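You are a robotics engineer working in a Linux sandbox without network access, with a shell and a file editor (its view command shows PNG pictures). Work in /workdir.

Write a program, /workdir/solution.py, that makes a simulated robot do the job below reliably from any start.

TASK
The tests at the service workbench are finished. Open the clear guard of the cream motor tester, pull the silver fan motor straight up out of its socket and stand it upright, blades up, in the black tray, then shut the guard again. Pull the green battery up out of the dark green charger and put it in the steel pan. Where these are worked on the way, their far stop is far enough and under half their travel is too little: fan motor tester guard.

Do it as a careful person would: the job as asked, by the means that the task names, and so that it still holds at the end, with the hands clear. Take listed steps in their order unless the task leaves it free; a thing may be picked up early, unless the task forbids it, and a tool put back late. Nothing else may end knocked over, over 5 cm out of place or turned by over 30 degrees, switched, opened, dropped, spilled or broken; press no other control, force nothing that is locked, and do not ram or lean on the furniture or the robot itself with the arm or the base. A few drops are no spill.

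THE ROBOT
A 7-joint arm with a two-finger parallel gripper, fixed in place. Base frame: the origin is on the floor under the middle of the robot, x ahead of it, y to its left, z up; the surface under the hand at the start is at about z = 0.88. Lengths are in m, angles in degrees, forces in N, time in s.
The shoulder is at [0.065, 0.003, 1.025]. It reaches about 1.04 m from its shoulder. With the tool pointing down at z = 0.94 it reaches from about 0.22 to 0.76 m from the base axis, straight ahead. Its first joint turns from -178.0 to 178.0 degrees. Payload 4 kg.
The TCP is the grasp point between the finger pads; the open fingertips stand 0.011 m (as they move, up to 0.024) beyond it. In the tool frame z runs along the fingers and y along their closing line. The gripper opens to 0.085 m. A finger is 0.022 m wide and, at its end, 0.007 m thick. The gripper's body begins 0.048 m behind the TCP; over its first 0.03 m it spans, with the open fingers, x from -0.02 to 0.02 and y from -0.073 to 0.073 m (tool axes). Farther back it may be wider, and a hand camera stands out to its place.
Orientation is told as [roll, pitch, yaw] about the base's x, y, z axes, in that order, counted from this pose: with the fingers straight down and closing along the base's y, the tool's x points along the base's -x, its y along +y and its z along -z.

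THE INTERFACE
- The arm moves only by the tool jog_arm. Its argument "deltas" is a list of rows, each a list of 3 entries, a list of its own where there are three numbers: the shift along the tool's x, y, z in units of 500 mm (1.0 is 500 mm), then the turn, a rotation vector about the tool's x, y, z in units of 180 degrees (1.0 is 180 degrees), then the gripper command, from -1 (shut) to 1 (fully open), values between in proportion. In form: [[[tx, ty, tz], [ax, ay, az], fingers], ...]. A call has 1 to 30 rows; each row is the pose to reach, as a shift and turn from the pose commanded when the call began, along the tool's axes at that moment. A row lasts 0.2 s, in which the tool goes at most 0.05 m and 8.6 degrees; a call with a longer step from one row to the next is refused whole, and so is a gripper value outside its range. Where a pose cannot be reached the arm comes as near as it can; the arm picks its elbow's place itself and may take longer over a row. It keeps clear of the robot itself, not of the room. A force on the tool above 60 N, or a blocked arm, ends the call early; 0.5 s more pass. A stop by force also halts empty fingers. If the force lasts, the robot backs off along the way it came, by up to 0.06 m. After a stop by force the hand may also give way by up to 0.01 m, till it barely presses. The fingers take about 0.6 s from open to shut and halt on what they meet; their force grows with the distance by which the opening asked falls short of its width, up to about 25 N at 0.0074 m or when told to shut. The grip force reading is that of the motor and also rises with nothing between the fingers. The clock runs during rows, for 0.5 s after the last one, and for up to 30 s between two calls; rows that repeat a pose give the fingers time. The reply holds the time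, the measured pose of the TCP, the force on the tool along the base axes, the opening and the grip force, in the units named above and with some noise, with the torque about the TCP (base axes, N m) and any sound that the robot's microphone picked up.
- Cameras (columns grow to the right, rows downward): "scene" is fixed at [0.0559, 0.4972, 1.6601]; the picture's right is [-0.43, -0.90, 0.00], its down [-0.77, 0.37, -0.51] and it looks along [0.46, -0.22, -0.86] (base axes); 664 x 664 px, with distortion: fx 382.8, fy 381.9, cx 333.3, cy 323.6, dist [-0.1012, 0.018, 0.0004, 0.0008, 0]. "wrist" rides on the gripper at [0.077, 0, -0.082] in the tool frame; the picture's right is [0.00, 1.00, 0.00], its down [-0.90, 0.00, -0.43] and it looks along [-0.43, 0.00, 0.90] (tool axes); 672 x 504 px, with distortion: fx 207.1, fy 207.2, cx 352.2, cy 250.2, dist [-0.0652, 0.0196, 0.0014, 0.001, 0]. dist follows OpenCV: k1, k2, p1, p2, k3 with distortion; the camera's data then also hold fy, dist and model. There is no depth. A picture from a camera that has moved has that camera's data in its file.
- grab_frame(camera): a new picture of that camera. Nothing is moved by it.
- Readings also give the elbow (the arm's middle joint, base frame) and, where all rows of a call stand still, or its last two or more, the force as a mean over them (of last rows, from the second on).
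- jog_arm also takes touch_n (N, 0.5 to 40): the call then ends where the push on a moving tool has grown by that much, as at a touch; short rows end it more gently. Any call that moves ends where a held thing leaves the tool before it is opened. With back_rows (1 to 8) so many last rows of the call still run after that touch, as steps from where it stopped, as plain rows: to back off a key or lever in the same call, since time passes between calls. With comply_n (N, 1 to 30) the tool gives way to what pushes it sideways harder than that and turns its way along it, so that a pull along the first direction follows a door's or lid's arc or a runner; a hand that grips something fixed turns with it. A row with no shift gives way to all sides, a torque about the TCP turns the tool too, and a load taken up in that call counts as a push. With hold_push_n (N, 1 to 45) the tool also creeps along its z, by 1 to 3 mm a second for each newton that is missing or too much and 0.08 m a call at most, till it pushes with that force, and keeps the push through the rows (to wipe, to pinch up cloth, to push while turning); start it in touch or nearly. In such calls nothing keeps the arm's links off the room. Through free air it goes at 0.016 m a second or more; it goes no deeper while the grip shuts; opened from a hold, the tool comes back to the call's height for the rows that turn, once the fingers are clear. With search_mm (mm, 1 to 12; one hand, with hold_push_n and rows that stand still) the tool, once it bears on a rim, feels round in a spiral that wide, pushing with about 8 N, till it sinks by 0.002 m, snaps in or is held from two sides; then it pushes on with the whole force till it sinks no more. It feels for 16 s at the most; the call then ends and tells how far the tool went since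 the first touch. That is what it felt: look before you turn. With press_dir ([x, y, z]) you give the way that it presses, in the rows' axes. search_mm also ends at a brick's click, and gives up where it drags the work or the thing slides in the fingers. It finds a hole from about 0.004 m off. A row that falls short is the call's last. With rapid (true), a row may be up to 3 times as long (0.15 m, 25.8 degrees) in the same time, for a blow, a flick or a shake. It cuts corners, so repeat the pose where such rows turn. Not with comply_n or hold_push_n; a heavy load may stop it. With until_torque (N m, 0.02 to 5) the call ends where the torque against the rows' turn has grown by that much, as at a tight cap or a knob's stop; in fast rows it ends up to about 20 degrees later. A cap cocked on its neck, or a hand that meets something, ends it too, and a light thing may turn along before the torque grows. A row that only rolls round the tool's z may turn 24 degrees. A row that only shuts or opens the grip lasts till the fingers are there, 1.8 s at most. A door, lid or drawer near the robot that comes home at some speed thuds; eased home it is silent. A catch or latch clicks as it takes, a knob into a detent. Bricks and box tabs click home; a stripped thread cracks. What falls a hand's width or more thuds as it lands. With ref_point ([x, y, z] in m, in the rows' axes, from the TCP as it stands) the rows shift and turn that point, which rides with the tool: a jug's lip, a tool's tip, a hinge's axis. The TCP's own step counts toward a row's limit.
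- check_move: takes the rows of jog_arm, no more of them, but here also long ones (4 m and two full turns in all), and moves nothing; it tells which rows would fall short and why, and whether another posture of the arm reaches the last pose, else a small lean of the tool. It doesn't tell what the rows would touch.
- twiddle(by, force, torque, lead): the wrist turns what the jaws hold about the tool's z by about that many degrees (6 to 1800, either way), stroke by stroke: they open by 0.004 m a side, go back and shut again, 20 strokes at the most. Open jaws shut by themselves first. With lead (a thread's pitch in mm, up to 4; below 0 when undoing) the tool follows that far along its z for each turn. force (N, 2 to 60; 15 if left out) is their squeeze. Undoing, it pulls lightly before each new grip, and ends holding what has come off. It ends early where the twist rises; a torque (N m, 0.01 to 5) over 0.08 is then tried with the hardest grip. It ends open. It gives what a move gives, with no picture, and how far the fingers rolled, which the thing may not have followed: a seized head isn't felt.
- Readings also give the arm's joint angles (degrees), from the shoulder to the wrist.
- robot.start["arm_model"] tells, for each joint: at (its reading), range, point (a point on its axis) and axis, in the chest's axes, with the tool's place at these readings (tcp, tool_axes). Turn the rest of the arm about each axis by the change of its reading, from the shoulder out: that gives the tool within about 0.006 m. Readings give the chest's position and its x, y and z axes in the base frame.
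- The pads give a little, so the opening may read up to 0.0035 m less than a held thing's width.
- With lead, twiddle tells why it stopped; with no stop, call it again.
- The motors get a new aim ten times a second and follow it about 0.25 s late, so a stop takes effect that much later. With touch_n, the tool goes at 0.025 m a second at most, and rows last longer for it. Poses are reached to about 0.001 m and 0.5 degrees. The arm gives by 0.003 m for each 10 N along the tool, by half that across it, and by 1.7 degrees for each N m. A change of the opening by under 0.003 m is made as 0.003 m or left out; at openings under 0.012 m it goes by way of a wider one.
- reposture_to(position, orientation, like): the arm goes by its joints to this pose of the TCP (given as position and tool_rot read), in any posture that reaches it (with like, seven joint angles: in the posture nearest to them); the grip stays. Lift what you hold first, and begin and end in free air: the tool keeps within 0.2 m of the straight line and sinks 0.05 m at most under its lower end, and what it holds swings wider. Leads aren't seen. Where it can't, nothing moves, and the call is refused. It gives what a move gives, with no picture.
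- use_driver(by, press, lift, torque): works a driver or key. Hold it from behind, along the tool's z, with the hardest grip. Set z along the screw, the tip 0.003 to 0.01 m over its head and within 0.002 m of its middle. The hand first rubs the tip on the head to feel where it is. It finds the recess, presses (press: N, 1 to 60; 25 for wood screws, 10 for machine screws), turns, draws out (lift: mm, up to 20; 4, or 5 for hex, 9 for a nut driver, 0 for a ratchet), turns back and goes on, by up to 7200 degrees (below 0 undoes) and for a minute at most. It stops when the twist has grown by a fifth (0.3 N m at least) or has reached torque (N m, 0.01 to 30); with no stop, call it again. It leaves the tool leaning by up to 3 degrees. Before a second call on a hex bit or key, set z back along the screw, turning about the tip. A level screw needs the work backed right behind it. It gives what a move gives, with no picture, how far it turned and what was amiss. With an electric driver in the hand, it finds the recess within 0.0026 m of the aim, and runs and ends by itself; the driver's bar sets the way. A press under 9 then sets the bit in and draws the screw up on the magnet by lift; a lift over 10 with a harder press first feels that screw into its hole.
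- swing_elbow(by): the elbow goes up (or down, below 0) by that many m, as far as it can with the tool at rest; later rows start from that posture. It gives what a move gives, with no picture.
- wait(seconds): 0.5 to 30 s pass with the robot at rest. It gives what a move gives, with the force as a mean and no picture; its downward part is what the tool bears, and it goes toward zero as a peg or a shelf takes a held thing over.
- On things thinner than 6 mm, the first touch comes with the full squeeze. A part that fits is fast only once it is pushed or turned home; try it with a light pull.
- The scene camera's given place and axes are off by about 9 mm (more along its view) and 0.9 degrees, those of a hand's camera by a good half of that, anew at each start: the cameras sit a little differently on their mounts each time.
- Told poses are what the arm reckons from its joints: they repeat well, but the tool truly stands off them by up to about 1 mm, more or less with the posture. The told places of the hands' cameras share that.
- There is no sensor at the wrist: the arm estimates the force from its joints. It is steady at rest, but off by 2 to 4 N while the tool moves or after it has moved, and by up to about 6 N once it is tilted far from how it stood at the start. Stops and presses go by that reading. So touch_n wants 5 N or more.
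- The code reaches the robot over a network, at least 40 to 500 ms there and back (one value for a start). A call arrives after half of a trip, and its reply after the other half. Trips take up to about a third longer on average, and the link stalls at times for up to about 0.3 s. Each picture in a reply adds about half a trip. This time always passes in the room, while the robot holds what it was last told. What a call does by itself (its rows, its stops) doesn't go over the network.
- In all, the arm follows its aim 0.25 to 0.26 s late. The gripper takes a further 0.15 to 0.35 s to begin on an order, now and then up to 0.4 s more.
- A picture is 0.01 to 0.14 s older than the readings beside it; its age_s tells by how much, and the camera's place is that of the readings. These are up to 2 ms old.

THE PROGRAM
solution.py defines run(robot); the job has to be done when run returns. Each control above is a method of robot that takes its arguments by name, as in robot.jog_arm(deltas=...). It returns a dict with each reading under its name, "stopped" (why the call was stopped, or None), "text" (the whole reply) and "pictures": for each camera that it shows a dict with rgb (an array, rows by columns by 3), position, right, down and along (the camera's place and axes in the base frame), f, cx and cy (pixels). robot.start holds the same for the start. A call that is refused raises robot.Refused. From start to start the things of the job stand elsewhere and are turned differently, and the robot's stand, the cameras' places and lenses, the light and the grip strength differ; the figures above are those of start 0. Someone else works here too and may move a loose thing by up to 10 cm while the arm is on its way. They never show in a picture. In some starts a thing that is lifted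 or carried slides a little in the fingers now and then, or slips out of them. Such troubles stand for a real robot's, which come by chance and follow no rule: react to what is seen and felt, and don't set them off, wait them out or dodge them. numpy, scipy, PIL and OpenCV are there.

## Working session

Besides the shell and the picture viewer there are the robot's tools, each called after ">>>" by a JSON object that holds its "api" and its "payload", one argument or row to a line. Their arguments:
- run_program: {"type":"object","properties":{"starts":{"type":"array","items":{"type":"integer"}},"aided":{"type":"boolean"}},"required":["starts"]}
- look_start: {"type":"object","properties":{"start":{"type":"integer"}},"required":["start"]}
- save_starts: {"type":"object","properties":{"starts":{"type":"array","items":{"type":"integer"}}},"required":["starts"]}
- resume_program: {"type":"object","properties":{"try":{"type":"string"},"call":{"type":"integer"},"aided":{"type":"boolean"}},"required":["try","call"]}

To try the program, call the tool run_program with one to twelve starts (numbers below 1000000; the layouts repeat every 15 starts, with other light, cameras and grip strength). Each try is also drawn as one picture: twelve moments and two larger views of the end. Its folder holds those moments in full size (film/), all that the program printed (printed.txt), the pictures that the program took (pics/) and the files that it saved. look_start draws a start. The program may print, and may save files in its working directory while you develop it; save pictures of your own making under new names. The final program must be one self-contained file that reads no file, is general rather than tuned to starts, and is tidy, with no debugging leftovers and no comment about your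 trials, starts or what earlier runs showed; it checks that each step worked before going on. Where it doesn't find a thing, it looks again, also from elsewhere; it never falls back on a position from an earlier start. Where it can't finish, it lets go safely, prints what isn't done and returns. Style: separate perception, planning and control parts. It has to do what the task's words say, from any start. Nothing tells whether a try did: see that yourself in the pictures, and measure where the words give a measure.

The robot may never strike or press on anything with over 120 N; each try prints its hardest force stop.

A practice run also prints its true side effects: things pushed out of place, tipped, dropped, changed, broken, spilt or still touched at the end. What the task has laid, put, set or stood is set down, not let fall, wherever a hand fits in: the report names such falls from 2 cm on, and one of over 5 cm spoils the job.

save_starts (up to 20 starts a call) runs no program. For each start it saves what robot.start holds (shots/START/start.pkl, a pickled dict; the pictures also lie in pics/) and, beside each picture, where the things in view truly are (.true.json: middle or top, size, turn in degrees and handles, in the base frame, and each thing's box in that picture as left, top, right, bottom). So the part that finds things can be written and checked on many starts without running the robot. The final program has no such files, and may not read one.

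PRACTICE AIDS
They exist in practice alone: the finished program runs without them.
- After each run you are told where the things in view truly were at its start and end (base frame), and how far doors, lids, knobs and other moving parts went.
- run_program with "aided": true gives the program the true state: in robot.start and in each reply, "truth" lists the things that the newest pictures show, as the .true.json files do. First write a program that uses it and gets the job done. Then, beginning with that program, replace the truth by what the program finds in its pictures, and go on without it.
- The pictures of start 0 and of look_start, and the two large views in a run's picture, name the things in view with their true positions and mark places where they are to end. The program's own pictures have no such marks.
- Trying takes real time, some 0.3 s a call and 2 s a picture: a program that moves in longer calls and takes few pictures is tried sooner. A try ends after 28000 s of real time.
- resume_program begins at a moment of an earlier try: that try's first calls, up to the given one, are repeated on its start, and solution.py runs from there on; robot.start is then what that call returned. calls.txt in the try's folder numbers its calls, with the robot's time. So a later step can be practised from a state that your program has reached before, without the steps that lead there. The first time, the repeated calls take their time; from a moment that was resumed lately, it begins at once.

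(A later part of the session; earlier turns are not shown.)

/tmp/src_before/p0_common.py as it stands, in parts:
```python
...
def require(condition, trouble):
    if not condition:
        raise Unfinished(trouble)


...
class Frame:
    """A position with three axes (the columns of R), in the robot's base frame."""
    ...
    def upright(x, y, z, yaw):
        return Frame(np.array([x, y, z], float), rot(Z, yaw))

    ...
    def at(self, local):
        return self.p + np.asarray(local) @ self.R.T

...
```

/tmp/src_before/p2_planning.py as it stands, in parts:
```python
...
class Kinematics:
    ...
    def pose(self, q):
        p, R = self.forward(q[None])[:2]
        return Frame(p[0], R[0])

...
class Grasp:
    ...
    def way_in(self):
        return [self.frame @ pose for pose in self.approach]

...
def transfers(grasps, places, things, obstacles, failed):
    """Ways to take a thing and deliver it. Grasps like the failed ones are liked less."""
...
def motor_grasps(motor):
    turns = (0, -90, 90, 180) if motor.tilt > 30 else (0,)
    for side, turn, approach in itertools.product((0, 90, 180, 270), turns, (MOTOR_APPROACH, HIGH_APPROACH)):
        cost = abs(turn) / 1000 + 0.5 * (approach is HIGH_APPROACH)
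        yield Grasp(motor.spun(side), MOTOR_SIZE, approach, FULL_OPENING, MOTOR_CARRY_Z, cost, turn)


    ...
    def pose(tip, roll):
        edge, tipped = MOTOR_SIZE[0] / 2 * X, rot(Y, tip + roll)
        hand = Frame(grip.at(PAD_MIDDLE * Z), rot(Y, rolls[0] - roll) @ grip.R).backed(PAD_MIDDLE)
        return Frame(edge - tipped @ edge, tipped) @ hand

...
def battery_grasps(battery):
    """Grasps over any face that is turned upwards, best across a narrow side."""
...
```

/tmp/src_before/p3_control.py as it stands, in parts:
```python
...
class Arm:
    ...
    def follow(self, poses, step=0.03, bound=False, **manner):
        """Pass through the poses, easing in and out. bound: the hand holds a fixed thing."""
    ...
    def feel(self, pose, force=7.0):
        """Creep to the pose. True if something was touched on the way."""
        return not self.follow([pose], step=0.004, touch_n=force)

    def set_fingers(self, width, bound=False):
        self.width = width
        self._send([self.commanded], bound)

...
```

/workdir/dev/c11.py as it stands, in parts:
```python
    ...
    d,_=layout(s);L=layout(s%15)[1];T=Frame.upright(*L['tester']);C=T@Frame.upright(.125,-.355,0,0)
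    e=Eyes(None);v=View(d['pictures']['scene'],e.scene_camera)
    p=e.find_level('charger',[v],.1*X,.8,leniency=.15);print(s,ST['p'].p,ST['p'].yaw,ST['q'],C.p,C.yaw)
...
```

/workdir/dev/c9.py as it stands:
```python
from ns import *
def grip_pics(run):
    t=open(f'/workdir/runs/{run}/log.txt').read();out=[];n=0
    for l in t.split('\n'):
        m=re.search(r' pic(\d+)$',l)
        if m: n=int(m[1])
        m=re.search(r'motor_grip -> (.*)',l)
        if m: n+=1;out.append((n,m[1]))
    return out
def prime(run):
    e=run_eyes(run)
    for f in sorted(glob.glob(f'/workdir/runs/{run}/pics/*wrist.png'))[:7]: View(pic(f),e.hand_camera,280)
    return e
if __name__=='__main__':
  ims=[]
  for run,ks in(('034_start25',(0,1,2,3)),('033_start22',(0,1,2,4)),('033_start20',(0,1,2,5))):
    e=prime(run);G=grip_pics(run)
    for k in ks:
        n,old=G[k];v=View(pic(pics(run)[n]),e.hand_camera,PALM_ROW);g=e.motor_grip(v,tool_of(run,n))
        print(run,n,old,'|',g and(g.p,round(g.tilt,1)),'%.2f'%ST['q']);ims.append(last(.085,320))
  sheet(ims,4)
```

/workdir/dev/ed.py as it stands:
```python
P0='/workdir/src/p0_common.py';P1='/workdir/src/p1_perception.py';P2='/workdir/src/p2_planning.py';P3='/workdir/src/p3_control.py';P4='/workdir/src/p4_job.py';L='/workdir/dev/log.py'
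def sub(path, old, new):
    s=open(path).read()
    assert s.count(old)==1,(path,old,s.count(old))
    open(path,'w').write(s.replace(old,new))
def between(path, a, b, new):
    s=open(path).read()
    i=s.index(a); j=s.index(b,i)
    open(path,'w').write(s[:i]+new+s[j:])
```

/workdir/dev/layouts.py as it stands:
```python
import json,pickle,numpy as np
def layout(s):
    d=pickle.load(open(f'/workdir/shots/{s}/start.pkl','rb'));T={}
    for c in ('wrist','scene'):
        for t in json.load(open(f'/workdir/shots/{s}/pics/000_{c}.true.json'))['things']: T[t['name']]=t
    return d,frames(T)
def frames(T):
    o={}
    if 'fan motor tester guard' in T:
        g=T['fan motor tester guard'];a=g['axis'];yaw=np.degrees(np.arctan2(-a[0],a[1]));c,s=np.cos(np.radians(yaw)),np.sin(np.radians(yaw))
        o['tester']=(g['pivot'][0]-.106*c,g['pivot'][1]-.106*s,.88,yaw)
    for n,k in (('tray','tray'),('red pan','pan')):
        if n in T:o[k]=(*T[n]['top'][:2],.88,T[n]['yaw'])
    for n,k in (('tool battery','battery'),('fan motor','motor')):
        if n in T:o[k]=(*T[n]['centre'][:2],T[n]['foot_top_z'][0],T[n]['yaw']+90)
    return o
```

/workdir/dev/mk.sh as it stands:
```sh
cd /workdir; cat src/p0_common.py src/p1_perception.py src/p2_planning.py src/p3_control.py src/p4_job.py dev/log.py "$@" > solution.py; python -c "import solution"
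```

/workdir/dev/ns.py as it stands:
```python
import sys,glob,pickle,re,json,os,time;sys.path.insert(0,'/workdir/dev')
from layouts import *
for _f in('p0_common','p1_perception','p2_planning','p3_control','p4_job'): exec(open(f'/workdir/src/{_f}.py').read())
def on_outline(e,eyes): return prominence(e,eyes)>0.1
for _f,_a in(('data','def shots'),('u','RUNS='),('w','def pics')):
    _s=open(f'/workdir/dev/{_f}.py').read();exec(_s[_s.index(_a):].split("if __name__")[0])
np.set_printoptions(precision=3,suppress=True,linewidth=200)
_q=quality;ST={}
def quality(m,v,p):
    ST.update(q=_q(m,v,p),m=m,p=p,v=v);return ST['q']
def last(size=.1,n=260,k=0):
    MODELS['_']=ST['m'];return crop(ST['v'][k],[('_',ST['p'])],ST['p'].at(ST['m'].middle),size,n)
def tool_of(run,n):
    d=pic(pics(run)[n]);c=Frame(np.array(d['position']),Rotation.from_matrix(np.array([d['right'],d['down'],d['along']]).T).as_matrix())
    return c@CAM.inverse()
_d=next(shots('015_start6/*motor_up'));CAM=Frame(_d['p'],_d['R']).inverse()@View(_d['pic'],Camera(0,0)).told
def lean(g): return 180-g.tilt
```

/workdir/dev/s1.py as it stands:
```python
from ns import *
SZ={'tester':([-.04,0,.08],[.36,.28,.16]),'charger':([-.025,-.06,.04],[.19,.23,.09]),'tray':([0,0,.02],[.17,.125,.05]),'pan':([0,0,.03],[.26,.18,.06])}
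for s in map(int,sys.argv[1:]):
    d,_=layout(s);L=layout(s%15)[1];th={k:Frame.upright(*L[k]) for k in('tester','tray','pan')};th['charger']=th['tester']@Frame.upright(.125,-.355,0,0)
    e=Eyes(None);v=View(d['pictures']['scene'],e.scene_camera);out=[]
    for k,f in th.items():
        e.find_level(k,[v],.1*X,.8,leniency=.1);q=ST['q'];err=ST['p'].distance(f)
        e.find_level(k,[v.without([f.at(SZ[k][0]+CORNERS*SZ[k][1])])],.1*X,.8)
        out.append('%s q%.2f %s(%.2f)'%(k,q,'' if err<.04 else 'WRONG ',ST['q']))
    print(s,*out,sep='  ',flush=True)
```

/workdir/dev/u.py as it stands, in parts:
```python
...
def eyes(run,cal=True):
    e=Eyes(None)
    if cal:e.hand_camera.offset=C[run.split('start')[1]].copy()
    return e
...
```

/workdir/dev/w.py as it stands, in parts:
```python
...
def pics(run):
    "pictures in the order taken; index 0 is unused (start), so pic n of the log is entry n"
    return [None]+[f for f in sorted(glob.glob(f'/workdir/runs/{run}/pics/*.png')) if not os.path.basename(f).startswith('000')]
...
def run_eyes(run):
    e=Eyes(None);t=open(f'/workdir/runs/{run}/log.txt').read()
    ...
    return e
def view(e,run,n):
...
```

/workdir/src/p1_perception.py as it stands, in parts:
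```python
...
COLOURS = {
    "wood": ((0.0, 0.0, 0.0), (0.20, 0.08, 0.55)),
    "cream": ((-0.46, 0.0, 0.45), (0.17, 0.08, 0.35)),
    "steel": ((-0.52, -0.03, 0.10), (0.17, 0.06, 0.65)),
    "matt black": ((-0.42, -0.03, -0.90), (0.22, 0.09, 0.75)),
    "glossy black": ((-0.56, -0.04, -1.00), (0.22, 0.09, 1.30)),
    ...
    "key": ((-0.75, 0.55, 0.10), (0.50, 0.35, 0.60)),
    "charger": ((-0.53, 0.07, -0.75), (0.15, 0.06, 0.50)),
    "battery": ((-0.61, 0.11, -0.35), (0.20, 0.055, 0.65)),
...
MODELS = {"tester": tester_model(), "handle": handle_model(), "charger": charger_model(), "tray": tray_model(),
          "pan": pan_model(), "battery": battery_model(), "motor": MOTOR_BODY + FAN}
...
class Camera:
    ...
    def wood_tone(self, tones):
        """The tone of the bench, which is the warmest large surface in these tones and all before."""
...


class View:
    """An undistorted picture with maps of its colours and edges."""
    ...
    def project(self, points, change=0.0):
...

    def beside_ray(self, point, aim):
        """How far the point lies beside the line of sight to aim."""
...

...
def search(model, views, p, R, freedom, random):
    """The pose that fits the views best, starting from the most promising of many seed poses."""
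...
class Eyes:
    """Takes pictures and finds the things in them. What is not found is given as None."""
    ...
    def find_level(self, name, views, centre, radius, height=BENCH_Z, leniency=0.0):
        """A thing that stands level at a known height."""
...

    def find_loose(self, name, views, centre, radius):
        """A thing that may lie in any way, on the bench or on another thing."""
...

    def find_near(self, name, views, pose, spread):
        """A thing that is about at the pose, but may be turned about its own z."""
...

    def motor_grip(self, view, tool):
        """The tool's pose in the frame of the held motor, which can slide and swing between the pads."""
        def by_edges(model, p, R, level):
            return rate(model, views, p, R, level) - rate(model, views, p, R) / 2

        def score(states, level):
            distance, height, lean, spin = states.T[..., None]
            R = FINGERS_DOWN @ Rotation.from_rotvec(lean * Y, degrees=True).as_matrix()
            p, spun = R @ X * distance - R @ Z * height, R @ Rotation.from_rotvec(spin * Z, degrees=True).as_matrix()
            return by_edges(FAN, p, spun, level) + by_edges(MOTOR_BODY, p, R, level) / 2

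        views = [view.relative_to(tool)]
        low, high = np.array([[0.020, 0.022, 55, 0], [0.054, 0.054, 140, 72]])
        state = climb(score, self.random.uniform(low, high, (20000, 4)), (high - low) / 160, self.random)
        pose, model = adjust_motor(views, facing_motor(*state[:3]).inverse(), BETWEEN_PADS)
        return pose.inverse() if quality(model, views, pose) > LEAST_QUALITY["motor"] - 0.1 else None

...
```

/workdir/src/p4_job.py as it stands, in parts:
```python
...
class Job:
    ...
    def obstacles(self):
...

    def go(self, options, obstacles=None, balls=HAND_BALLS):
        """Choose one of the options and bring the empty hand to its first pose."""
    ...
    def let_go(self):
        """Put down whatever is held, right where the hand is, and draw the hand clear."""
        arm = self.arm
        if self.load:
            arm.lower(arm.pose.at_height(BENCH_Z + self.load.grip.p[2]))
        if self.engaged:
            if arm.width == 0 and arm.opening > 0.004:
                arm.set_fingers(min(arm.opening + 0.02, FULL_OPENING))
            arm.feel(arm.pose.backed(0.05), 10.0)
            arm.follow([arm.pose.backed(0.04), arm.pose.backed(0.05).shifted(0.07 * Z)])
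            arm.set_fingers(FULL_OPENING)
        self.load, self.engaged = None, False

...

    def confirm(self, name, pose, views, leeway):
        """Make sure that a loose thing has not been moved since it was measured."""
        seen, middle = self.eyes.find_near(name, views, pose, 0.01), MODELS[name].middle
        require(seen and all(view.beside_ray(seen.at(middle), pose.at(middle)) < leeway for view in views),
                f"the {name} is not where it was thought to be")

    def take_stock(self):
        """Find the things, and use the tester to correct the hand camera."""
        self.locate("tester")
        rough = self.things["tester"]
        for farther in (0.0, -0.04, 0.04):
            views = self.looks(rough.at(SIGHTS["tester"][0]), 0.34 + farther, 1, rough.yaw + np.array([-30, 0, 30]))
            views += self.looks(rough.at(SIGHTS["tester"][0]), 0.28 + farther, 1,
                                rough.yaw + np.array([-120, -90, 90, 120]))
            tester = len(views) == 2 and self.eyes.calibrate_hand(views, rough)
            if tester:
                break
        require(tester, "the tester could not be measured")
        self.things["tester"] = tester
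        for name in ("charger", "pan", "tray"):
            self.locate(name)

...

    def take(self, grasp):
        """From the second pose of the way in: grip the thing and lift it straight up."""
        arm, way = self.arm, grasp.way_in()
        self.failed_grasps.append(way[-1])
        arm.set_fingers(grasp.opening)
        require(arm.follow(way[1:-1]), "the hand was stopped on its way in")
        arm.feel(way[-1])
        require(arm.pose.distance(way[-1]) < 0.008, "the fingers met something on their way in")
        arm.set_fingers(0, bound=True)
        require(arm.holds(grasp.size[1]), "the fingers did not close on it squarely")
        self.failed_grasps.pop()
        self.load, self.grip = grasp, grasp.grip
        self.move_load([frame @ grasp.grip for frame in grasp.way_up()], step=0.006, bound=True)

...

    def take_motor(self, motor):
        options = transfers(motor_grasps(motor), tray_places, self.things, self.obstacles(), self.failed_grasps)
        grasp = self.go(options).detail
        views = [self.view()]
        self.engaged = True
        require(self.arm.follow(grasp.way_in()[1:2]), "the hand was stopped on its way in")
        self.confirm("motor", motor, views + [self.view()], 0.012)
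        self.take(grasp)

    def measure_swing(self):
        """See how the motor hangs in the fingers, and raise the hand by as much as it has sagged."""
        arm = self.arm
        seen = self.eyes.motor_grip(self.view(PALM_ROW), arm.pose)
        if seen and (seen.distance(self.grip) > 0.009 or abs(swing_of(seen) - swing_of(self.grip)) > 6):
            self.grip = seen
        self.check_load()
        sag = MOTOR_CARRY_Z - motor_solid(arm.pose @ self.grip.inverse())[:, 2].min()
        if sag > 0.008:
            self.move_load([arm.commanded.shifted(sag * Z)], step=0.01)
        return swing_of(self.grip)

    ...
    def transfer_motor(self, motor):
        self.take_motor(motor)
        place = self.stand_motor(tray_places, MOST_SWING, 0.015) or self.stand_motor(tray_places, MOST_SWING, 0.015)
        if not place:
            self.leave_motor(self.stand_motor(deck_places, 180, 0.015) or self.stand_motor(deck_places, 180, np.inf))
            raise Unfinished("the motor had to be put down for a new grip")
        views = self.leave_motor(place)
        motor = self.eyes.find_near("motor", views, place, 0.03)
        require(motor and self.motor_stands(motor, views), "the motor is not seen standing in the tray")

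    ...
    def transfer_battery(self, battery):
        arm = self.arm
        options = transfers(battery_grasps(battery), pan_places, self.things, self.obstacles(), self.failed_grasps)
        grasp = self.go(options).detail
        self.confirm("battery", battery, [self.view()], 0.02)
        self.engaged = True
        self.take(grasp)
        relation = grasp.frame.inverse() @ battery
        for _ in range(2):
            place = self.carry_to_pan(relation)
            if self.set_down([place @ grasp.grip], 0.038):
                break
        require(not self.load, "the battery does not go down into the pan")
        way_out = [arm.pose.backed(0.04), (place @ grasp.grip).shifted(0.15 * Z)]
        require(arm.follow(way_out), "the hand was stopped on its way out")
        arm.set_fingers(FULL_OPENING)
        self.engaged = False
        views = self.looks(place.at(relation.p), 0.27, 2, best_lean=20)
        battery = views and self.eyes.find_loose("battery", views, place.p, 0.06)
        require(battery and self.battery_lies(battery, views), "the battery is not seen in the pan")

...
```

View /workdir/dev/v.png

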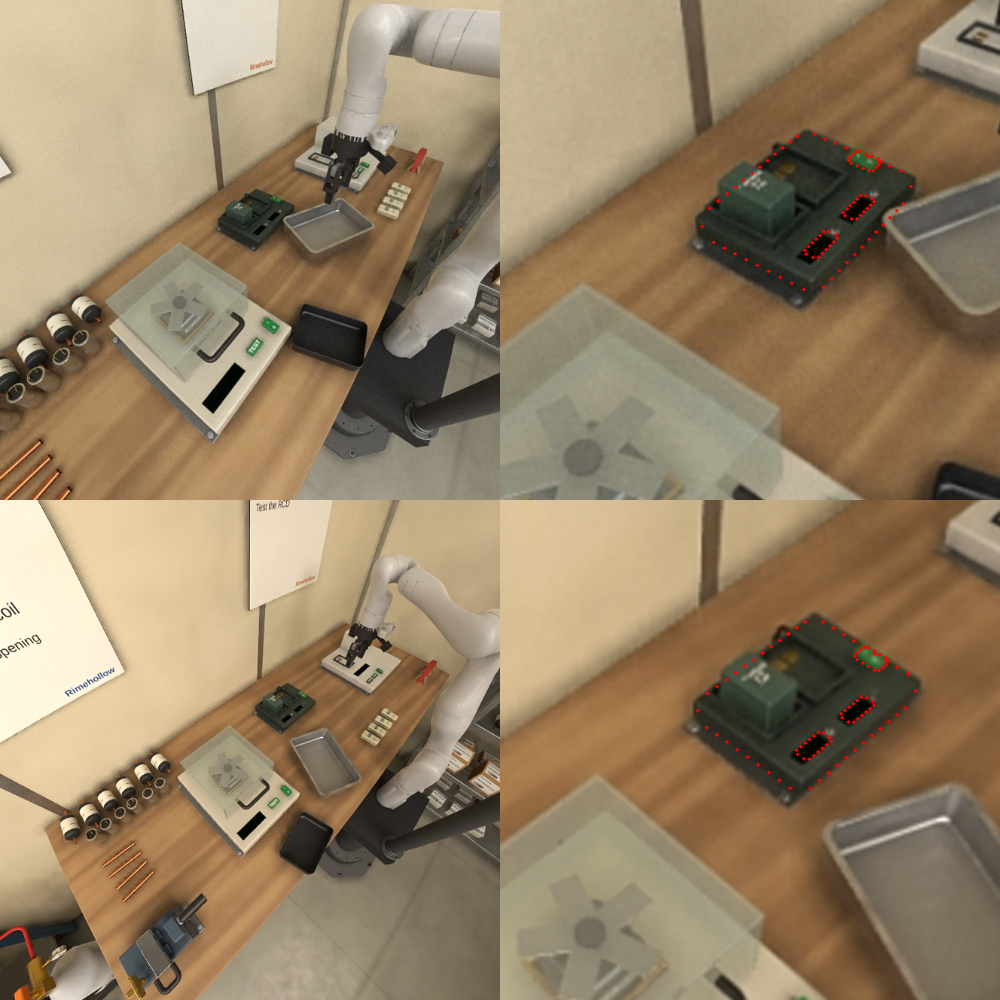

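```bash
cd /workdir/dev; cat > c12.py <<'E'
from ns import *
rows=[]
for s in list(range(15))+list(range(100,120)):
    d,_=layout(s);L=layout(s%15)[1];T=Frame.upright(*L['tester']);C=T@Frame.upright(.125,-.355,0,0)
    e=Eyes(None);v=View(d['pictures']['scene'],e.scene_camera)
    e.find_level('charger',[v],C.p,.05);P=ST['p'];q=ST['q'];m=MODELS['charger']
    red, green, blue = np.log(cv2.GaussianBlur(v.rgb, (0, 0), 1.0) + 8).transpose(2, 0, 1)
    w=e.scene_camera.wood_tone(np.empty((0,3),'f'));t=np.dstack([red-blue,green-(red+blue)/2,green])-w
    pts=m.patches[m.patches[:,6]==list(COLOURS).index('charger'),:3];u=np.int32(v.project(P.at(pts))+.5)
    rows.append([s,q,w[2],*np.median(t[u[:,1],u[:,0]],0)])
rows=np.array(rows);print(rows[np.argsort(rows[:,1])][[0,1,2,3,4,5,-3,-2,-1]]);print(rows.mean(0),rows.std(0))
E
python c12.py
```

```text
[[104.      0.285   4.815  -0.574   0.094  -0.821]
 [ 14.      0.438   4.909  -0.553   0.077  -0.786]
 [110.      0.443   4.774  -0.554   0.086  -0.705]
 [  3.      0.457   4.739  -0.561   0.081  -0.643]
 [108.      0.461   4.595  -0.545   0.084  -0.759]
 [113.      0.469   4.853  -0.572   0.088  -0.828]
 [  1.      0.622   4.658  -0.56    0.064  -0.703]
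 [109.      0.633   4.913  -0.553   0.065  -0.707]
 [  4.      0.657   4.493  -0.557   0.073  -0.645]]
[65.571  0.531  4.675 -0.56   0.078 -0.724] [50.99   0.071  0.132  0.011  0.011  0.086]
```

```bash
cd /workdir/dev; python - <<'E'
from ed import *
sub(P1,'"charger": ((-0.53, 0.07, -0.75), (0.15, 0.06, 0.50)),','"charger": ((-0.55, 0.08, -0.75), (0.20, 0.075, 0.55)),')
E
(OMP_NUM_THREADS=1 python s1.py 104 14 110 3 108 > /tmp/a.txt &  OMP_NUM_THREADS=1 python s1.py 113 1 106 107 109 > /tmp/b.txt; wait); cat /tmp/a.txt /tmp/b.txt; cd ..; sh dev/mk.sh
```

```text
104  tester q0.80 (0.07)  tray q0.65 (0.38)  pan q0.60 (0.40)  charger q0.31 (0.21)
14  tester q0.86 (0.27)  tray q0.77 (0.44)  pan q0.65 (0.46)  charger q0.47 (0.15)
110  tester q0.82 (0.27)  tray q0.76 (0.47)  pan q0.71 (0.48)  charger q0.43 WRONG (0.14)
3  tester q0.76 (0.23)  tray q0.83 (0.46)  pan q0.71 (0.56)  charger q0.39 (0.18)
108  tester q0.75 (0.16)  tray q0.84 (0.46)  pan q0.69 (0.53)  charger q0.49 (0.17)
113  tester q0.84 (0.20)  tray q0.72 (0.46)  pan q0.66 (0.46)  charger q0.50 (0.33)
1  tester q0.77 (0.20)  tray q0.55 (0.46)  pan q0.77 (0.56)  charger q0.64 (0.38)
106  tester q0.57 (0.23)  tray q0.51 (0.44)  pan q0.68 (0.49)  charger q0.64 (0.40)
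107  tester q0.70 (0.39)  tray q0.69 (0.50)  pan q0.76 (0.51)  charger q0.60 (0.28)
109  tester q0.65 (0.13)  tray q0.69 (0.51)  pan q0.79 (0.49)  charger q0.66 (0.37)
```

>>> {"api": "run_program", "payload": {
  "starts": [24,29,30,31,32,33,34]
}}

```text
start 24: the program ran to its end; ended at 229 s after 116 calls; force stops 0; side effects: none; picture: runs/036_start24/film.png
truly, at the start (base frame, m): fan motor tester guard middle [0.46, -0.47, 1.0], turned to -0.0 degrees (shut 0.0, open 95.0); fan motor middle [0.46, -0.475, 0.959], turned -180.0 degrees; tray top [0.55, -0.185, 0.884], turned -7.0 degrees; tool battery middle [0.105, -0.6, 0.94], turned -180.0 degrees; red pan top [0.168, -0.193, 0.884], turned -143.0 degrees; deli tray middle [0.55, -0.185, 0.9], turned -7.0 degrees; fan motor tester test key middle [0.42, -0.305, 0.934], slid to -0.0 (shut 0.0, open 0.003); flaring tool screw middle [0.78, -0.245, 1.023], turned to 0.0 degrees (shut 0.0, open 720.0); fan motor tester power switch middle [0.36, -0.305, 0.936], turned to -7.0 degrees (shut -7.0, open 7.0)
truly, at the end (base frame, m): fan motor tester guard middle [0.46, -0.47, 1.0], turned to -0.0 degrees (shut 0.0, open 95.0); fan motor middle [0.543, -0.189, 0.913], turned 172.0 degrees; tool battery middle [0.168, -0.193, 0.909], turned 90.0 degrees; red pan top [0.168, -0.193, 0.884], turned -143.0 degrees; temperature logger middle [-0.069, -0.215, 0.891], turned -177.0 degrees; drip pan middle [0.168, -0.193, 0.907], turned -143.0 degrees; temperature logger middle [-0.129, -0.215, 0.891], turned -177.0 degrees; temperature logger middle [-0.189, -0.215, 0.891], turned -175.0 degrees; temperature logger middle [-0.249, -0.215, 0.891], turned 178.0 degrees; fan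 motor tester power switch middle [0.36, -0.305, 0.936], turned to -7.0 degrees (shut -7.0, open 7.0); battery charger power switch middle [-0.045, -0.555, 0.921], turned to -7.0 degrees (shut -7.0, open 7.0); fan motor tester test key middle [0.42, -0.305, 0.934], slid to -0.0 (shut 0.0, open 0.003)
truly, parts that move: fan motor tester guard turns from 0 (shut) to 95 (open) degrees: -0 at the start, -0 to 95 on the way, -0 at the end; fan motor tester test key slides from 0 (shut) to 3 (open) mm: -0 at the start, -0 to -0 on the way, -0 at the end; flaring tool screw turns from 0 (shut) to 720 (open) degrees: 0 at the start, 0 to 0 on the way, 0 at the end; fan motor tester power switch turns from -7 (shut) to 7 (open) degrees: -7 at the start, -7 to -7 on the way, -7 at the end; fan motor blades turns from 0 (shut) to 360 (open) degrees: 0 at the start, -27.9 to 0 on the way, -27.9 at the end; battery charger power switch turns from -7 (shut) to 7 (open) degrees: -7 at the start, -7 to -7 on the way, -7 at the end; logger reader read key slides from 0 (shut) to 3 (open) mm: -0 at the start, -0 to -0 on the way, -0 at the end; logger reader print key slides from 0 (shut) to 3 (open) mm: -0 at the start, -0 to -0 on the way, -0 at the end
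The job is done.

start 29: the program ran to its end; ended at 221 s after 110 calls; force stops 0; side effects: none; picture: runs/036_start29/film.png
truly, at the start (base frame, m): fan motor tester guard middle [0.52, 0.36, 1.0], turned to -0.0 degrees (shut 0.0, open 95.0); fan motor middle [0.525, 0.36, 0.959], turned -90.0 degrees; tray top [0.237, 0.187, 0.884], turned -164.0 degrees; tool battery middle [0.65, 0.005, 0.94], turned -90.0 degrees; red pan top [0.4, -0.134, 0.884], turned -116.0 degrees; drip pan middle [0.4, -0.134, 0.907], turned -116.0 degrees; battery charger power switch middle [0.605, -0.145, 0.921], turned to -7.0 degrees (shut -7.0, open 7.0); deli tray middle [0.237, 0.187, 0.9], turned -164.0 degrees; fan motor tester power switch middle [0.355, 0.26, 0.936], turned to -7.0 degrees (shut -7.0, open 7.0); fan motor tester test key middle [0.355, 0.32, 0.934], slid to -0.0 (shut 0.0, open 0.003); temperature logger middle [0.265, -0.367, 0.891], turned -87.0 degrees; fan motor blades middle [0.525, 0.36, 0.996], turned to 0.0 degrees (shut 0.0, open 360.0)
truly, at the end (base frame, m): fan motor tester guard middle [0.52, 0.36, 1.0], turned to -0.0 degrees (shut 0.0, open 95.0); fan motor middle [0.236, 0.195, 0.913], turned -159.0 degrees; tray top [0.237, 0.187, 0.884], turned -164.0 degrees; tool battery middle [0.401, -0.134, 0.909], turned -90.0 degrees; red pan top [0.4, -0.134, 0.884], turned -116.0 degrees; drip pan middle [0.4, -0.134, 0.907], turned -116.0 degrees; battery charger power switch middle [0.605, -0.145, 0.921], turned to -7.0 degrees (shut -7.0, open 7.0); fan motor tester power switch middle [0.355, 0.26, 0.936], turned to -7.0 degrees (shut -7.0, open 7.0); fan motor blades middle [0.236, 0.195, 0.95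], turned to 27.9 degrees (shut 0.0, open 360.0); deli tray middle [0.237, 0.187, 0.9], turned -164.0 degrees; fan motor tester test key middle [0.355, 0.32, 0.934], slid to -0.0 (shut 0.0, open 0.003); temperature logger middle [0.265, -0.367, 0.891], turned -87.0 degrees
truly, parts that move: fan motor tester guard turns from 0 (shut) to 95 (open) degrees: -0 at the start, -0 to 95 on the way, -0 at the end; battery charger power switch turns from -7 (shut) to 7 (open) degrees: -7 at the start, -7 to -7 on the way, -7 at the end; fan motor tester power switch turns from -7 (shut) to 7 (open) degrees: -7 at the start, -7 to -7 on the way, -7 at the end; fan motor tester test key slides from 0 (shut) to 3 (open) mm: -0 at the start, -0 to -0 on the way, -0 at the end; fan motor blades turns from 0 (shut) to 360 (open) degrees: 0 at the start, -3.1 to 27.9 on the way, 27.9 at the end; flaring tool screw turns from 0 (shut) to 720 (open) degrees: 0 at the start, 0 to 0 on the way, 0 at the end; flaring tool clamp turns from 0 (shut) to 110 (open) degrees: -0 at the start, -0 to -0 on the way, -0 at the end; logger reader read key slides from 0 (shut) to 3 (open) mm: -0 at the start, -0 to -0 on the way, -0 at the end
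The job is done.

start 30: the program ran to its end; ended at 239 s after 112 calls; force stops 0; side effects: none; picture: runs/036_start30/film.png
truly, at the start (base frame, m): fan motor tester guard middle [0.57, 0.51, 1.0], turned to -0.0 degrees (shut 0.0, open 95.0); fan motor middle [0.575, 0.51, 0.959], turned -90.0 degrees; tray top [0.29, 0.352, 0.884], turned -90.0 degrees; tool battery middle [0.7, 0.155, 0.94], turned -90.0 degrees; red pan top [0.303, 0.131, 0.884], turned -94.0 degrees; drip pan middle [0.303, 0.131, 0.907], turned -94.0 degrees; temperature logger middle [0.315, -0.118, 0.891], turned -87.0 degrees; temperature logger middle [0.315, -0.178, 0.891], turned -87.0 degrees; battery charger power switch middle [0.655, 0.005, 0.921], turned to -7.0 degrees (shut -7.0, open 7.0); temperature logger middle [0.315, -0.238, 0.891], turned -85.0 degrees; deli tray middle [0.29, 0.352, 0.9], turned -90.0 degrees; fan motor tester power switch middle [0.405, 0.41, 0.936], turned to -7.0 degrees (shut -7.0, open 7.0); temperature logger middle [0.315, -0.298, 0.891], turned -92.0 degrees; logger reader read key middle [0.485, -0.315, 0.924], slid to -0.0 (shut 0.0, open 0.003)
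truly, at the end (base frame, m): fan motor tester guard middle [0.57, 0.51, 1.0], turned to -0.0 degrees (shut 0.0, open 95.0); fan motor middle [0.295, 0.346, 0.913], turned -92.0 degrees; tool battery middle [0.304, 0.132, 0.909], turned -135.0 degrees; red pan top [0.303, 0.131, 0.884], turned -94.0 degrees; fan motor blades middle [0.295, 0.346, 0.95], turned to -22.2 degrees (shut 0.0, open 360.0); fan motor tester power switch middle [0.405, 0.41, 0.936], turned to -7.0 degrees (shut -7.0, open 7.0); deli tray middle [0.29, 0.352, 0.9], turned -90.0 degrees; drip pan middle [0.303, 0.131, 0.907], turned -94.0 degrees; fan motor tester test key middle [0.405, 0.47, 0.934], slid to -0.0 (shut 0.0, open 0.003); battery charger power switch middle [0.655, 0.005, 0.921], turned to -7.0 degrees (shut -7.0, open 7.0); temperature logger middle [0.315, -0.118, 0.891], turned -87.0 degrees
truly, parts that move: fan motor tester guard turns from 0 (shut) to 95 (open) degrees: -0 at the start, -0 to 95 on the way, -0 at the end; battery charger power switch turns from -7 (shut) to 7 (open) degrees: -7 at the start, -7 to -7 on the way, -7 at the end; fan motor tester power switch turns from -7 (shut) to 7 (open) degrees: -7 at the start, -7 to -7 on the way, -7 at the end; logger reader read key slides from 0 (shut) to 3 (open) mm: -0 at the start, -0 to -0 on the way, -0 at the end; fan motor blades turns from 0 (shut) to 360 (open) degrees: 0 at the start, -22.2 to 1.1 on the way, -22.2 at the end; fan motor tester test key slides from 0 (shut) to 3 (open) mm: -0 at the start, -0 to -0 on the way, -0 at the end; flaring tool screw turns from 0 (shut) to 720 (open) degrees: 0 at the start, 0 to 0 on the way, 0 at the end; flaring tool clamp turns from 0 (shut) to 110 (open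) degrees: -0 at the start, -0 to -0 on the way, -0 at the end
The job is done.

start 31: the program ran to its end; ended at 241 s after 116 calls; force stops 0; side effects: none; picture: runs/036_start31/film.png
truly, at the start (base frame, m): fan motor tester guard middle [0.46, -0.47, 1.0], turned to -0.0 degrees (shut 0.0, open 95.0); fan motor middle [0.46, -0.475, 0.959], turned -180.0 degrees; tray top [0.382, -0.161, 0.884], turned 103.0 degrees; tool battery middle [0.105, -0.6, 0.94], turned -180.0 degrees; red pan top [0.079, -0.285, 0.884], turned 161.0 degrees; deli tray middle [0.382, -0.161, 0.9], turned 103.0 degrees; fan motor tester power switch middle [0.36, -0.305, 0.936], turned to -7.0 degrees (shut -7.0, open 7.0); fan motor tester test key middle [0.42, -0.305, 0.934], slid to -0.0 (shut 0.0, open 0.003)
truly, at the end (base frame, m): fan motor tester guard middle [0.46, -0.47, 1.0], turned to -0.0 degrees (shut 0.0, open 95.0); fan motor middle [0.383, -0.155, 0.913], turned -58.0 degrees; tray top [0.382, -0.162, 0.884], turned 105.0 degrees; tool battery middle [0.072, -0.283, 0.909], turned 90.0 degrees; red pan top [0.079, -0.285, 0.884], turned 161.0 degrees; drip pan middle [0.079, -0.285, 0.907], turned 161.0 degrees; fan motor tester power switch middle [0.36, -0.305, 0.936], turned to -7.0 degrees (shut -7.0, open 7.0); battery charger power switch middle [-0.045, -0.555, 0.921], turned to -7.0 degrees (shut -7.0, open 7.0); fan motor tester test key middle [0.42, -0.305, 0.934], slid to -0.0 (shut 0.0, open 0.003); temperature logger middle [-0.104, -0.215, 0.891], turned -177.0 degrees; fan motor blades middle [0.383, -0.155, 0.95], turned to 20.8 degrees (shut 0.0, open 360.0); deli tray middle [0.382, -0.162, 0.9], turned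 105.0 degrees; temperature logger middle [-0.164, -0.215, 0.891], turned -177.0 degrees; temperature logger middle [-0.224, -0.215, 0.891], turned -175.0 degrees
truly, parts that move: fan motor tester guard turns from 0 (shut) to 95 (open) degrees: -0 at the start, -0 to 95 on the way, -0 at the end; fan motor tester power switch turns from -7 (shut) to 7 (open) degrees: -7 at the start, -7 to -7 on the way, -7 at the end; fan motor tester test key slides from 0 (shut) to 3 (open) mm: -0 at the start, -0 to -0 on the way, -0 at the end; fan motor blades turns from 0 (shut) to 360 (open) degrees: 0 at the start, -2.1 to 20.8 on the way, 20.8 at the end; flaring tool screw turns from 0 (shut) to 720 (open) degrees: 0 at the start, 0 to 0 on the way, 0 at the end; battery charger power switch turns from -7 (shut) to 7 (open) degrees: -7 at the start, -7 to -7 on the way, -7 at the end; logger reader read key slides from 0 (shut) to 3 (open) mm: -0 at the start, -0 to -0 on the way, -0 at the end; logger reader print key slides from 0 (shut) to 3 (open) mm: -0 at the start, -0 to -0 on the way, -0 at the end
The job is done.

start 32: the program ran to its end; ended at 247 s after 117 calls; force stops 0; side effects: none; picture: runs/036_start32/film.png
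truly, at the start (base frame, m): fan motor tester guard middle [0.46, -0.47, 1.0], turned to -0.0 degrees (shut 0.0, open 95.0); fan motor middle [0.46, -0.475, 0.959], turned -180.0 degrees; tray top [0.294, -0.179, 0.884], turned 106.0 degrees; tool battery middle [0.105, -0.6, 0.94], turned -180.0 degrees; red pan top [0.054, -0.337, 0.884], turned 149.0 degrees; deli tray middle [0.294, -0.179, 0.9], turned 106.0 degrees; fan motor tester power switch middle [0.36, -0.305, 0.936], turned to -7.0 degrees (shut -7.0, open 7.0); fan motor tester test key middle [0.42, -0.305, 0.934], slid to -0.0 (shut 0.0, open 0.003)
truly, at the end (base frame, m): fan motor tester guard middle [0.46, -0.47, 1.0], turned to -0.0 degrees (shut 0.0, open 95.0); fan motor middle [0.288, -0.183, 0.913], turned 122.0 degrees; tray top [0.292, -0.179, 0.884], turned 106.0 degrees; tool battery middle [0.054, -0.338, 0.909], turned 180.0 degrees; red pan top [0.054, -0.337, 0.884], turned 149.0 degrees; drip pan middle [0.054, -0.337, 0.907], turned 149.0 degrees; temperature logger middle [-0.167, -0.215, 0.891], turned -177.0 degrees; temperature logger middle [-0.227, -0.215, 0.891], turned -177.0 degrees; battery charger power switch middle [-0.045, -0.555, 0.921], turned to -7.0 degrees (shut -7.0, open 7.0); temperature logger middle [-0.287, -0.215, 0.891], turned -175.0 degrees; logger reader read key middle [-0.365, -0.385, 0.924], slid to -0.0 (shut 0.0, open 0.003); logger reader print key middle [-0.418, -0.385, 0.924], slid to -0.0 (shut 0.0, open 0.003); logger reader power switch middle [-0.47, -0.385, 0.926], turned to -7.0 degrees (shut -7.0, open 7.0); fan motor blades middle [0.288, -0.183, 0.95], turned to 16.2 degrees (shut 0.0, open 360.0); deli tray middle [0.292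, -0.179, 0.9], turned 106.0 degrees
truly, parts that move: fan motor tester guard turns from 0 (shut) to 95 (open) degrees: -0 at the start, -0 to 95 on the way, -0 at the end; fan motor tester power switch turns from -7 (shut) to 7 (open) degrees: -7 at the start, -7 to -7 on the way, -7 at the end; fan motor tester test key slides from 0 (shut) to 3 (open) mm: -0 at the start, -0 to -0 on the way, -0 at the end; fan motor blades turns from 0 (shut) to 360 (open) degrees: 0 at the start, -0.6 to 16.2 on the way, 16.2 at the end; flaring tool screw turns from 0 (shut) to 720 (open) degrees: 0 at the start, 0 to 0 on the way, 0 at the end; battery charger power switch turns from -7 (shut) to 7 (open) degrees: -7 at the start, -7 to -7 on the way, -7 at the end; flaring tool clamp turns from 0 (shut) to 110 (open) degrees: -0 at the start, -0 to -0 on the way, -0 at the end; flaring tool wing nut turns from 0 (shut) to 180 (open) degrees: 0 at the start, 0 to 0 on the way, 0 at the end
The job is done.

start 33: the program ran to its end; ended at 216 s after 109 calls; force stops 0; side effects: none; picture: runs/036_start33/film.png
truly, at the start (base frame, m): fan motor tester guard middle [0.57, 0.46, 1.0], turned to -0.0 degrees (shut 0.0, open 95.0); fan motor middle [0.575, 0.46, 0.959], turned -90.0 degrees; tray top [0.294, 0.554, 0.884], turned 99.0 degrees; tool battery middle [0.7, 0.105, 0.94], turned -90.0 degrees; red pan top [0.446, 0.11, 0.884], turned 172.0 degrees; drip pan middle [0.446, 0.11, 0.907], turned 172.0 degrees; temperature logger middle [0.315, -0.103, 0.891], turned -87.0 degrees; temperature logger middle [0.315, -0.163, 0.891], turned -87.0 degrees; temperature logger middle [0.315, -0.223, 0.891], turned -85.0 degrees; battery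 charger power switch middle [0.655, -0.045, 0.921], turned to -7.0 degrees (shut -7.0, open 7.0); fan motor tester power switch middle [0.405, 0.36, 0.936], turned to -7.0 degrees (shut -7.0, open 7.0); temperature logger middle [0.315, -0.283, 0.891], turned -92.0 degrees; fan motor tester test key middle [0.405, 0.42, 0.934], slid to -0.0 (shut 0.0, open 0.003)
truly, at the end (base frame, m): fan motor tester guard middle [0.57, 0.46, 1.0], turned to -0.0 degrees (shut 0.0, open 95.0); fan motor middle [0.311, 0.547, 0.913], turned -82.0 degrees; tool battery middle [0.445, 0.11, 0.909], turned -90.0 degrees; red pan top [0.446, 0.11, 0.884], turned 172.0 degrees; fan motor tester power switch middle [0.405, 0.36, 0.936], turned to -7.0 degrees (shut -7.0, open 7.0); drip pan middle [0.446, 0.11, 0.907], turned 172.0 degrees; fan motor tester test key middle [0.405, 0.42, 0.934], slid to -0.0 (shut 0.0, open 0.003); fan motor blades middle [0.311, 0.547, 0.95], turned to 24.6 degrees (shut 0.0, open 360.0); deli tray middle [0.298, 0.552, 0.9], turned 98.0 degrees; battery charger power switch middle [0.655, -0.045, 0.921], turned to -7.0 degrees (shut -7.0, open 7.0); temperature logger middle [0.315, -0.103, 0.891], turned -87.0 degrees
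truly, parts that move: fan motor tester guard turns from 0 (shut) to 95 (open) degrees: -0 at the start, -0 to 95 on the way, -0 at the end; battery charger power switch turns from -7 (shut) to 7 (open) degrees: -7 at the start, -7 to -7 on the way, -7 at the end; fan motor tester power switch turns from -7 (shut) to 7 (open) degrees: -7 at the start, -7 to -7 on the way, -7 at the end; fan motor tester test key slides from 0 (shut) to 3 (open) mm: -0 at the start, -0 to -0 on the way, -0 at the end; fan motor blades turns from 0 (shut) to 360 (open) degrees: 0 at the start, 0 to 24.6 on the way, 24.6 at the end; flaring tool screw turns from 0 (shut) to 720 (open) degrees: 0 at the start, 0 to 0 on the way, 0 at the end; flaring tool clamp turns from 0 (shut) to 110 (open) degrees: -0 at the start, -0 to -0 on the way, -0 at the end
The job is done.

start 34: the program ran to its end; ended at 358 s after 167 calls; force stops 0; side effects: none; picture: runs/036_start34/film.png
truly, at the start (base frame, m): fan motor tester guard middle [0.51, -0.47, 1.0], turned to -0.0 degrees (shut 0.0, open 95.0); fan motor middle [0.51, -0.475, 0.959], turned -180.0 degrees; tray top [0.36, -0.205, 0.884], turned 14.0 degrees; tool battery middle [0.155, -0.6, 0.94], turned -180.0 degrees; red pan top [0.088, -0.301, 0.884], turned -159.0 degrees; deli tray middle [0.36, -0.205, 0.9], turned 14.0 degrees; fan motor tester test key middle [0.47, -0.305, 0.934], slid to -0.0 (shut 0.0, open 0.003); fan motor tester power switch middle [0.41, -0.305, 0.936], turned to -7.0 degrees (shut -7.0, open 7.0)
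truly, at the end (base frame, m): fan motor tester guard middle [0.51, -0.47, 1.0], turned to -0.0 degrees (shut 0.0, open 95.0); fan motor middle [0.356, -0.199, 0.913], turned 89.0 degrees; tray top [0.36, -0.204, 0.884], turned 14.0 degrees; tool battery middle [0.09, -0.3, 0.909], turned 135.0 degrees; red pan top [0.088, -0.301, 0.884], turned -159.0 degrees; drip pan middle [0.088, -0.301, 0.907], turned -159.0 degrees; temperature logger middle [-0.15, -0.165, 0.891], turned -177.0 degrees; temperature logger middle [-0.21, -0.165, 0.891], turned -177.0 degrees; temperature logger middle [-0.27, -0.165, 0.891], turned -175.0 degrees; fan motor blades middle [0.356, -0.199, 0.95], turned to 10.9 degrees (shut 0.0, open 360.0); deli tray middle [0.36, -0.204, 0.9], turned 14.0 degrees; temperature logger middle [-0.33, -0.165, 0.891], turned 178.0 degrees; battery charger power switch middle [0.005, -0.555, 0.921], turned to -7.0 degrees (shut -7.0, open 7.0); logger reader read key middle [-0.315, -0.385, 0.924], slid to -0.0 (shut 0.0, open 0.003); fan motor tester power switch middle [0.41, -0.305, 0.936], turned to -7.0 degrees (shut -7.0, open 7.0)
truly, parts that move: fan motor tester guard turns from 0 (shut) to 95 (open) degrees: -0 at the start, -0 to 95 on the way, -0 at the end; fan motor tester test key slides from 0 (shut) to 3 (open) mm: -0 at the start, -0 to -0 on the way, -0 at the end; fan motor tester power switch turns from -7 (shut) to 7 (open) degrees: -7 at the start, -7 to -7 on the way, -7 at the end; fan motor blades turns from 0 (shut) to 360 (open) degrees: 0 at the start, -0.9 to 36.5 on the way, 10.9 at the end; flaring tool screw turns from 0 (shut) to 720 (open) degrees: 0 at the start, 0 to 0 on the way, 0 at the end; battery charger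 power switch turns from -7 (shut) to 7 (open) degrees: -7 at the start, -7 to -7 on the way, -7 at the end; logger reader read key slides from 0 (shut) to 3 (open) mm: -0 at the start, -0 to -0 on the way, -0 at the end; flaring tool clamp turns from 0 (shut) to 110 (open) degrees: -0 at the start, -0 to -0 on the way, -0 at the end
Looking again, because it slipped out of the fingers.
The job is done.
```

```bash
cd /workdir/dev; python w.py 3 0.62 034_start25:22,24,25; cat > c13.py <<'E'
from c9 import *
run='034_start25';e=prime(run);P=Frame.upright(.418,.498,.93,-86.8)
for n in(24,25):
    v=view(e,run,n);r=e.find_near('motor',[v],P,.01);print(n,ST['p'].p,ST['q'],v.beside_ray(ST['p'].at(MODELS['motor'].middle),P.at(MODELS['motor'].middle)))
E
python c13.py; cd ..; cut -c1-170 runs/036_start34/log.txt | grep -v "route\|__init__\|choose cost" | sed -n '13,34p'
```

```text
24 [0.42  0.495 0.927] 0.7099818688246511 0.0030615381254376186
25 [0.401 0.545 0.937] 0.6884682827136096 0.04644542072322922
t97 find_near motor [2] ([ 0.511 -0.476  0.93 ] y-89.8 t0.0) 0.01 -> ([ 0.509 -0.476  0.931] y-96.0 t0.9) q0.72 pic11
t110 take Grasp -> None op 0.0741 tcp [ 0.511 -0.45   1.003]
t111 motor_grip -> ([-0.045  0.     0.047] y0.0 t101.8) q0.63
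t114 measure_swing -> 14.246226398788608 op 0.0741 tcp [ 0.511 -0.451  1.035]
t119 carry function -> ([ 0.361 -0.21   0.884] y-91.9 t0.0) op 0.0741 tcp [ 0.362 -0.184  1.034]
t120 motor_grip -> ([-0.044  0.     0.044] y0.0 t93.4) q0.66
t120 measure_swing -> 22.568559093880538 op 0.0741 tcp [ 0.362 -0.184  1.034]
t122 motor_grip -> ([-0.044  0.     0.045] y0.0 t93.6) q0.66
t122 measure_swing -> 22.568559093880538 op 0.0741 tcp [ 0.362 -0.184  1.034]
t124 motor_grip -> ([-0.045  0.     0.045] y0.0 t93.7) q0.66
t124 measure_swing -> 22.568559093880538 op 0.0741 tcp [ 0.362 -0.184  1.034]
t130   stop: stopped in row 17: the held thing left the tool; the commanded pose is [] [ 0.545 -0.351  1.042] op 0.0 [0.2, 5.7, 1.5]
t130 carry RAISED it slipped out of the fingers
t137 let_go -> None op 0.0851 tcp [ 0.545 -0.261  1.154]
t165 find_loose motor [3] [ 0.545 -0.351  0.93 ] 0.15 -> ([ 0.571 -0.393  0.929] y-10.6 t1.1) q0.69 pic18
t186 choose RAISED it is out of reach 16
t186 find_loose motor [5] [ 0.57  -0.392  0.967] 0.02 -> ([ 0.57  -0.391  0.931] y-31.7 t0.0) q0.71 pic20
t186 seek motor [ 0.545 -0.351  1.042] -> [2] op 0.0851 tcp [ 0.57  -0.239  1.052]
t195 find_level tray [1] [ 0.36  -0.206  0.88 ] 0.15 -> ([ 0.36  -0.204  0.88 ] y-165.4 t0.0) q0.82 pic21
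t220 find_near motor [2] ([ 0.57  -0.391  0.931] y-31.7 t0.0) 0.01 -> ([ 0.57  -0.393  0.93 ] y-27.0 t0.9) q0.71 pic23
t231 take Grasp -> None op 0.0741 tcp [ 0.547 -0.378  1.002]
t232 motor_grip -> ([-0.027  0.     0.032] y0.0 t114.0) q0.68
```

View /workdir/dev/v.png

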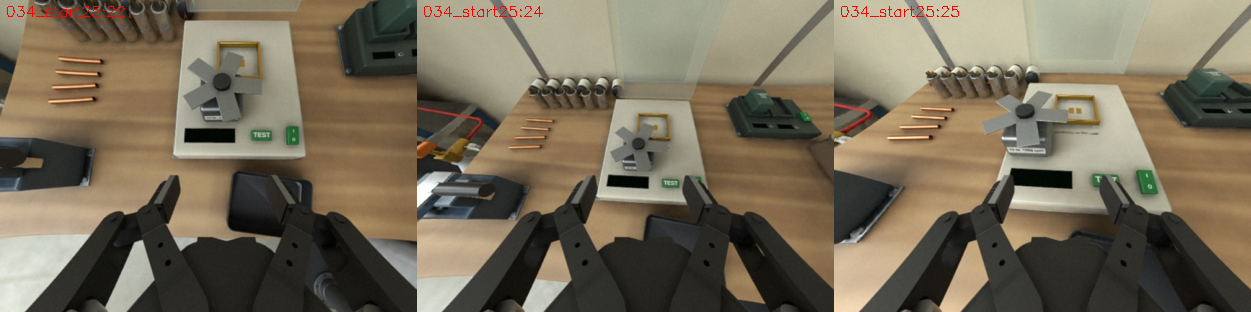

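```bash
cd /workdir/dev; cat > c14.py <<'E'
from c9 import *
from multiprocessing import Pool
N=r'([-0-9. e]+)'
RUNS=[os.path.basename(os.path.dirname(f)) for f in sorted(glob.glob('/workdir/runs/*/log.txt')) if re.search(r'find_near motor \[2\].* 0.01 ->',open(f).read())]
def one(run):
    t=open(f'/workdir/runs/{run}/log.txt').read();whole='calibrate_hand' in t;out=[]
    e=prime(run) if whole else run_eyes('023_start19')
    for m in re.finditer(r'find_near motor \[2\] \(\['+N+r'\] y([-0-9.]+) t([0-9.]+)\) 0.01 ->.* pic(\d+)',t):
        n=int(m[4])+2*(not whole);P=Frame.upright(*np.array(m[1].split(),float),float(m[2]))
        if float(m[3])>3:
            P=e.find_loose('motor',[view(e,run,k) for k in(n-1,n)],P.p,.03) or P
        v=view(e,run,n);e.find_near('motor',[v],P,.01);c=MODELS['motor'].middle
        out.append('t%.0f q%.2f %.1f'%(P.tilt,ST['q'],1000*v.beside_ray(ST['p'].at(c),P.at(c))))
    return run,out
if __name__=='__main__':
    with Pool(2) as P:
        for r,o in P.imap(one,RUNS): print(r,*o,sep=' | ',flush=True)
E
OMP_NUM_THREADS=1 python c14.py
```

```text
023_start15 | t0 q0.72 0.7
023_start19 | t0 q0.76 0.4
023_start2 | t0 q0.70 2.6
023_start6 | t0 q0.73 1.7
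026_start19 | t0 q0.65 36.8
027_start19 | t66 q0.79 9.0 | t68 q0.77 9.8 | t101 q0.66 10.6
029_start19 | t0 q0.49 29.8
033_start20 | t0 q0.72 0.7 | t11 q0.67 0.1 | t0 q0.70 0.6
033_start22 | t0 q0.74 1.4 | t0 q0.71 0.6
033_start23 | t0 q0.73 4.5
034_start21 | t0 q0.74 0.7
034_start25 | t0 q0.73 1.9 | t0 q0.72 43.3 | t0 q0.72 0.9
034_start26 | t0 q0.72 1.2
034_start27 | t0 q0.72 1.6
034_start28 | t0 q0.73 1.5
036_start24 | t0 q0.71 0.9
036_start29 | t0 q0.73 1.7
036_start30 | t0 q0.73 0.5
036_start31 | t0 q0.72 2.3
036_start32 | t0 q0.74 1.2
036_start33 | t0 q0.72 1.0
036_start34 | t0 q0.71 1.8 | t0 q0.68 1.1
```

```bash
cd /workdir/dev; python - <<'E'
from ed import *
between(P4,'    def confirm(','    def take_stock(','')
sub(P1,'''    def motor_grip(self''','''    def sees_at(self, name, view, pose):
        """Whether the view shows the thing where the pose says."""
        seen, middle = self.find_near(name, [view], pose, 0.01), MODELS[name].middle
        return bool(seen) and view.beside_ray(seen.at(middle), pose.at(middle)) < 0.018

    def motor_grip(self''')
between(P4,'    def take(self, grasp):','        arm.feel(way[-1])','''    def take(self, name, pose, grasps, places):
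        """Grip a thing in a way that lets it be delivered to one of the places, and lift it straight up."""
        grasp = self.go(transfers(grasps, places, self.things, self.obstacles(), self.failed_grasps)).detail
        arm, way = self.arm, grasp.way_in()
        arm.set_fingers(grasp.opening)
        self.engaged = True
        require(arm.follow(way[1:2]), "the hand was stopped on its way in")
        require(self.eyes.sees_at(name, self.view(), pose), f"the {name} is not where it was seen")
        self.failed_grasps.append(way[-1])
        require(arm.follow(way[2:-1]), "the hand was stopped on its way in")
''')
between(P4,'    def take_motor(','    def measure_swing(','')
sub(P4,'        self.take_motor(motor)\n','        self.take("motor", motor, motor_grasps(motor), tray_places)\n')
between(P4,'''        arm = self.arm
        options = transfers(battery_grasps''','        relation = grasp','''        self.take("battery", battery, battery_grasps(battery), pan_places)
        arm, grasp = self.arm, self.load
''')
E
cat > c15.py <<'E'
from c9 import *
e=run_eyes('023_start19');ims=[]
for run in('026_start19','029_start19'):
    t=open(f'/workdir/runs/{run}/log.txt').read();l=re.search(r'find_near motor \[2\] .* 0.01 ->.* pic(\d+)\n.*\n.*',t);print(l[0]);print(run,int(l[1]),[os.path.basename(f) for f in pics(run)[1:5]])
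E
python c15.py; cd ..; sh dev/mk.sh
```

```text
find_near motor [2] ([ 0.546 -0.362  0.93 ] y-94.1 t0.1) 0.01 -> ([ 0.546 -0.363  0.93 ] y-89.1 t0.4) q0.72 pic14
t238 take Grasp -> None op 0.0738 tcp [ 0.548 -0.337  1.002]
t239 motor_grip -> ([-0.026  0.     0.033] y0.0 t108.4) q0.67
026_start19 14 ['077_scene.png', '079_wrist.png', '083_wrist.png', '085_wrist.png']
find_near motor [2] ([ 0.314 -0.169  0.917] y-0.4 t66.6) 0.01 -> ([ 0.314 -0.169  0.918] y-28.6 t66.6) q0.72 pic9
t235 take Grasp -> None op 0.0738 tcp [ 0.329 -0.203  1.002]
t236 motor_grip -> ([-0.034  0.     0.033] y0.0 t112.2) q0.64
029_start19 9 ['078_scene.png', '092_wrist.png', '100_wrist.png', '103_wrist.png']
```

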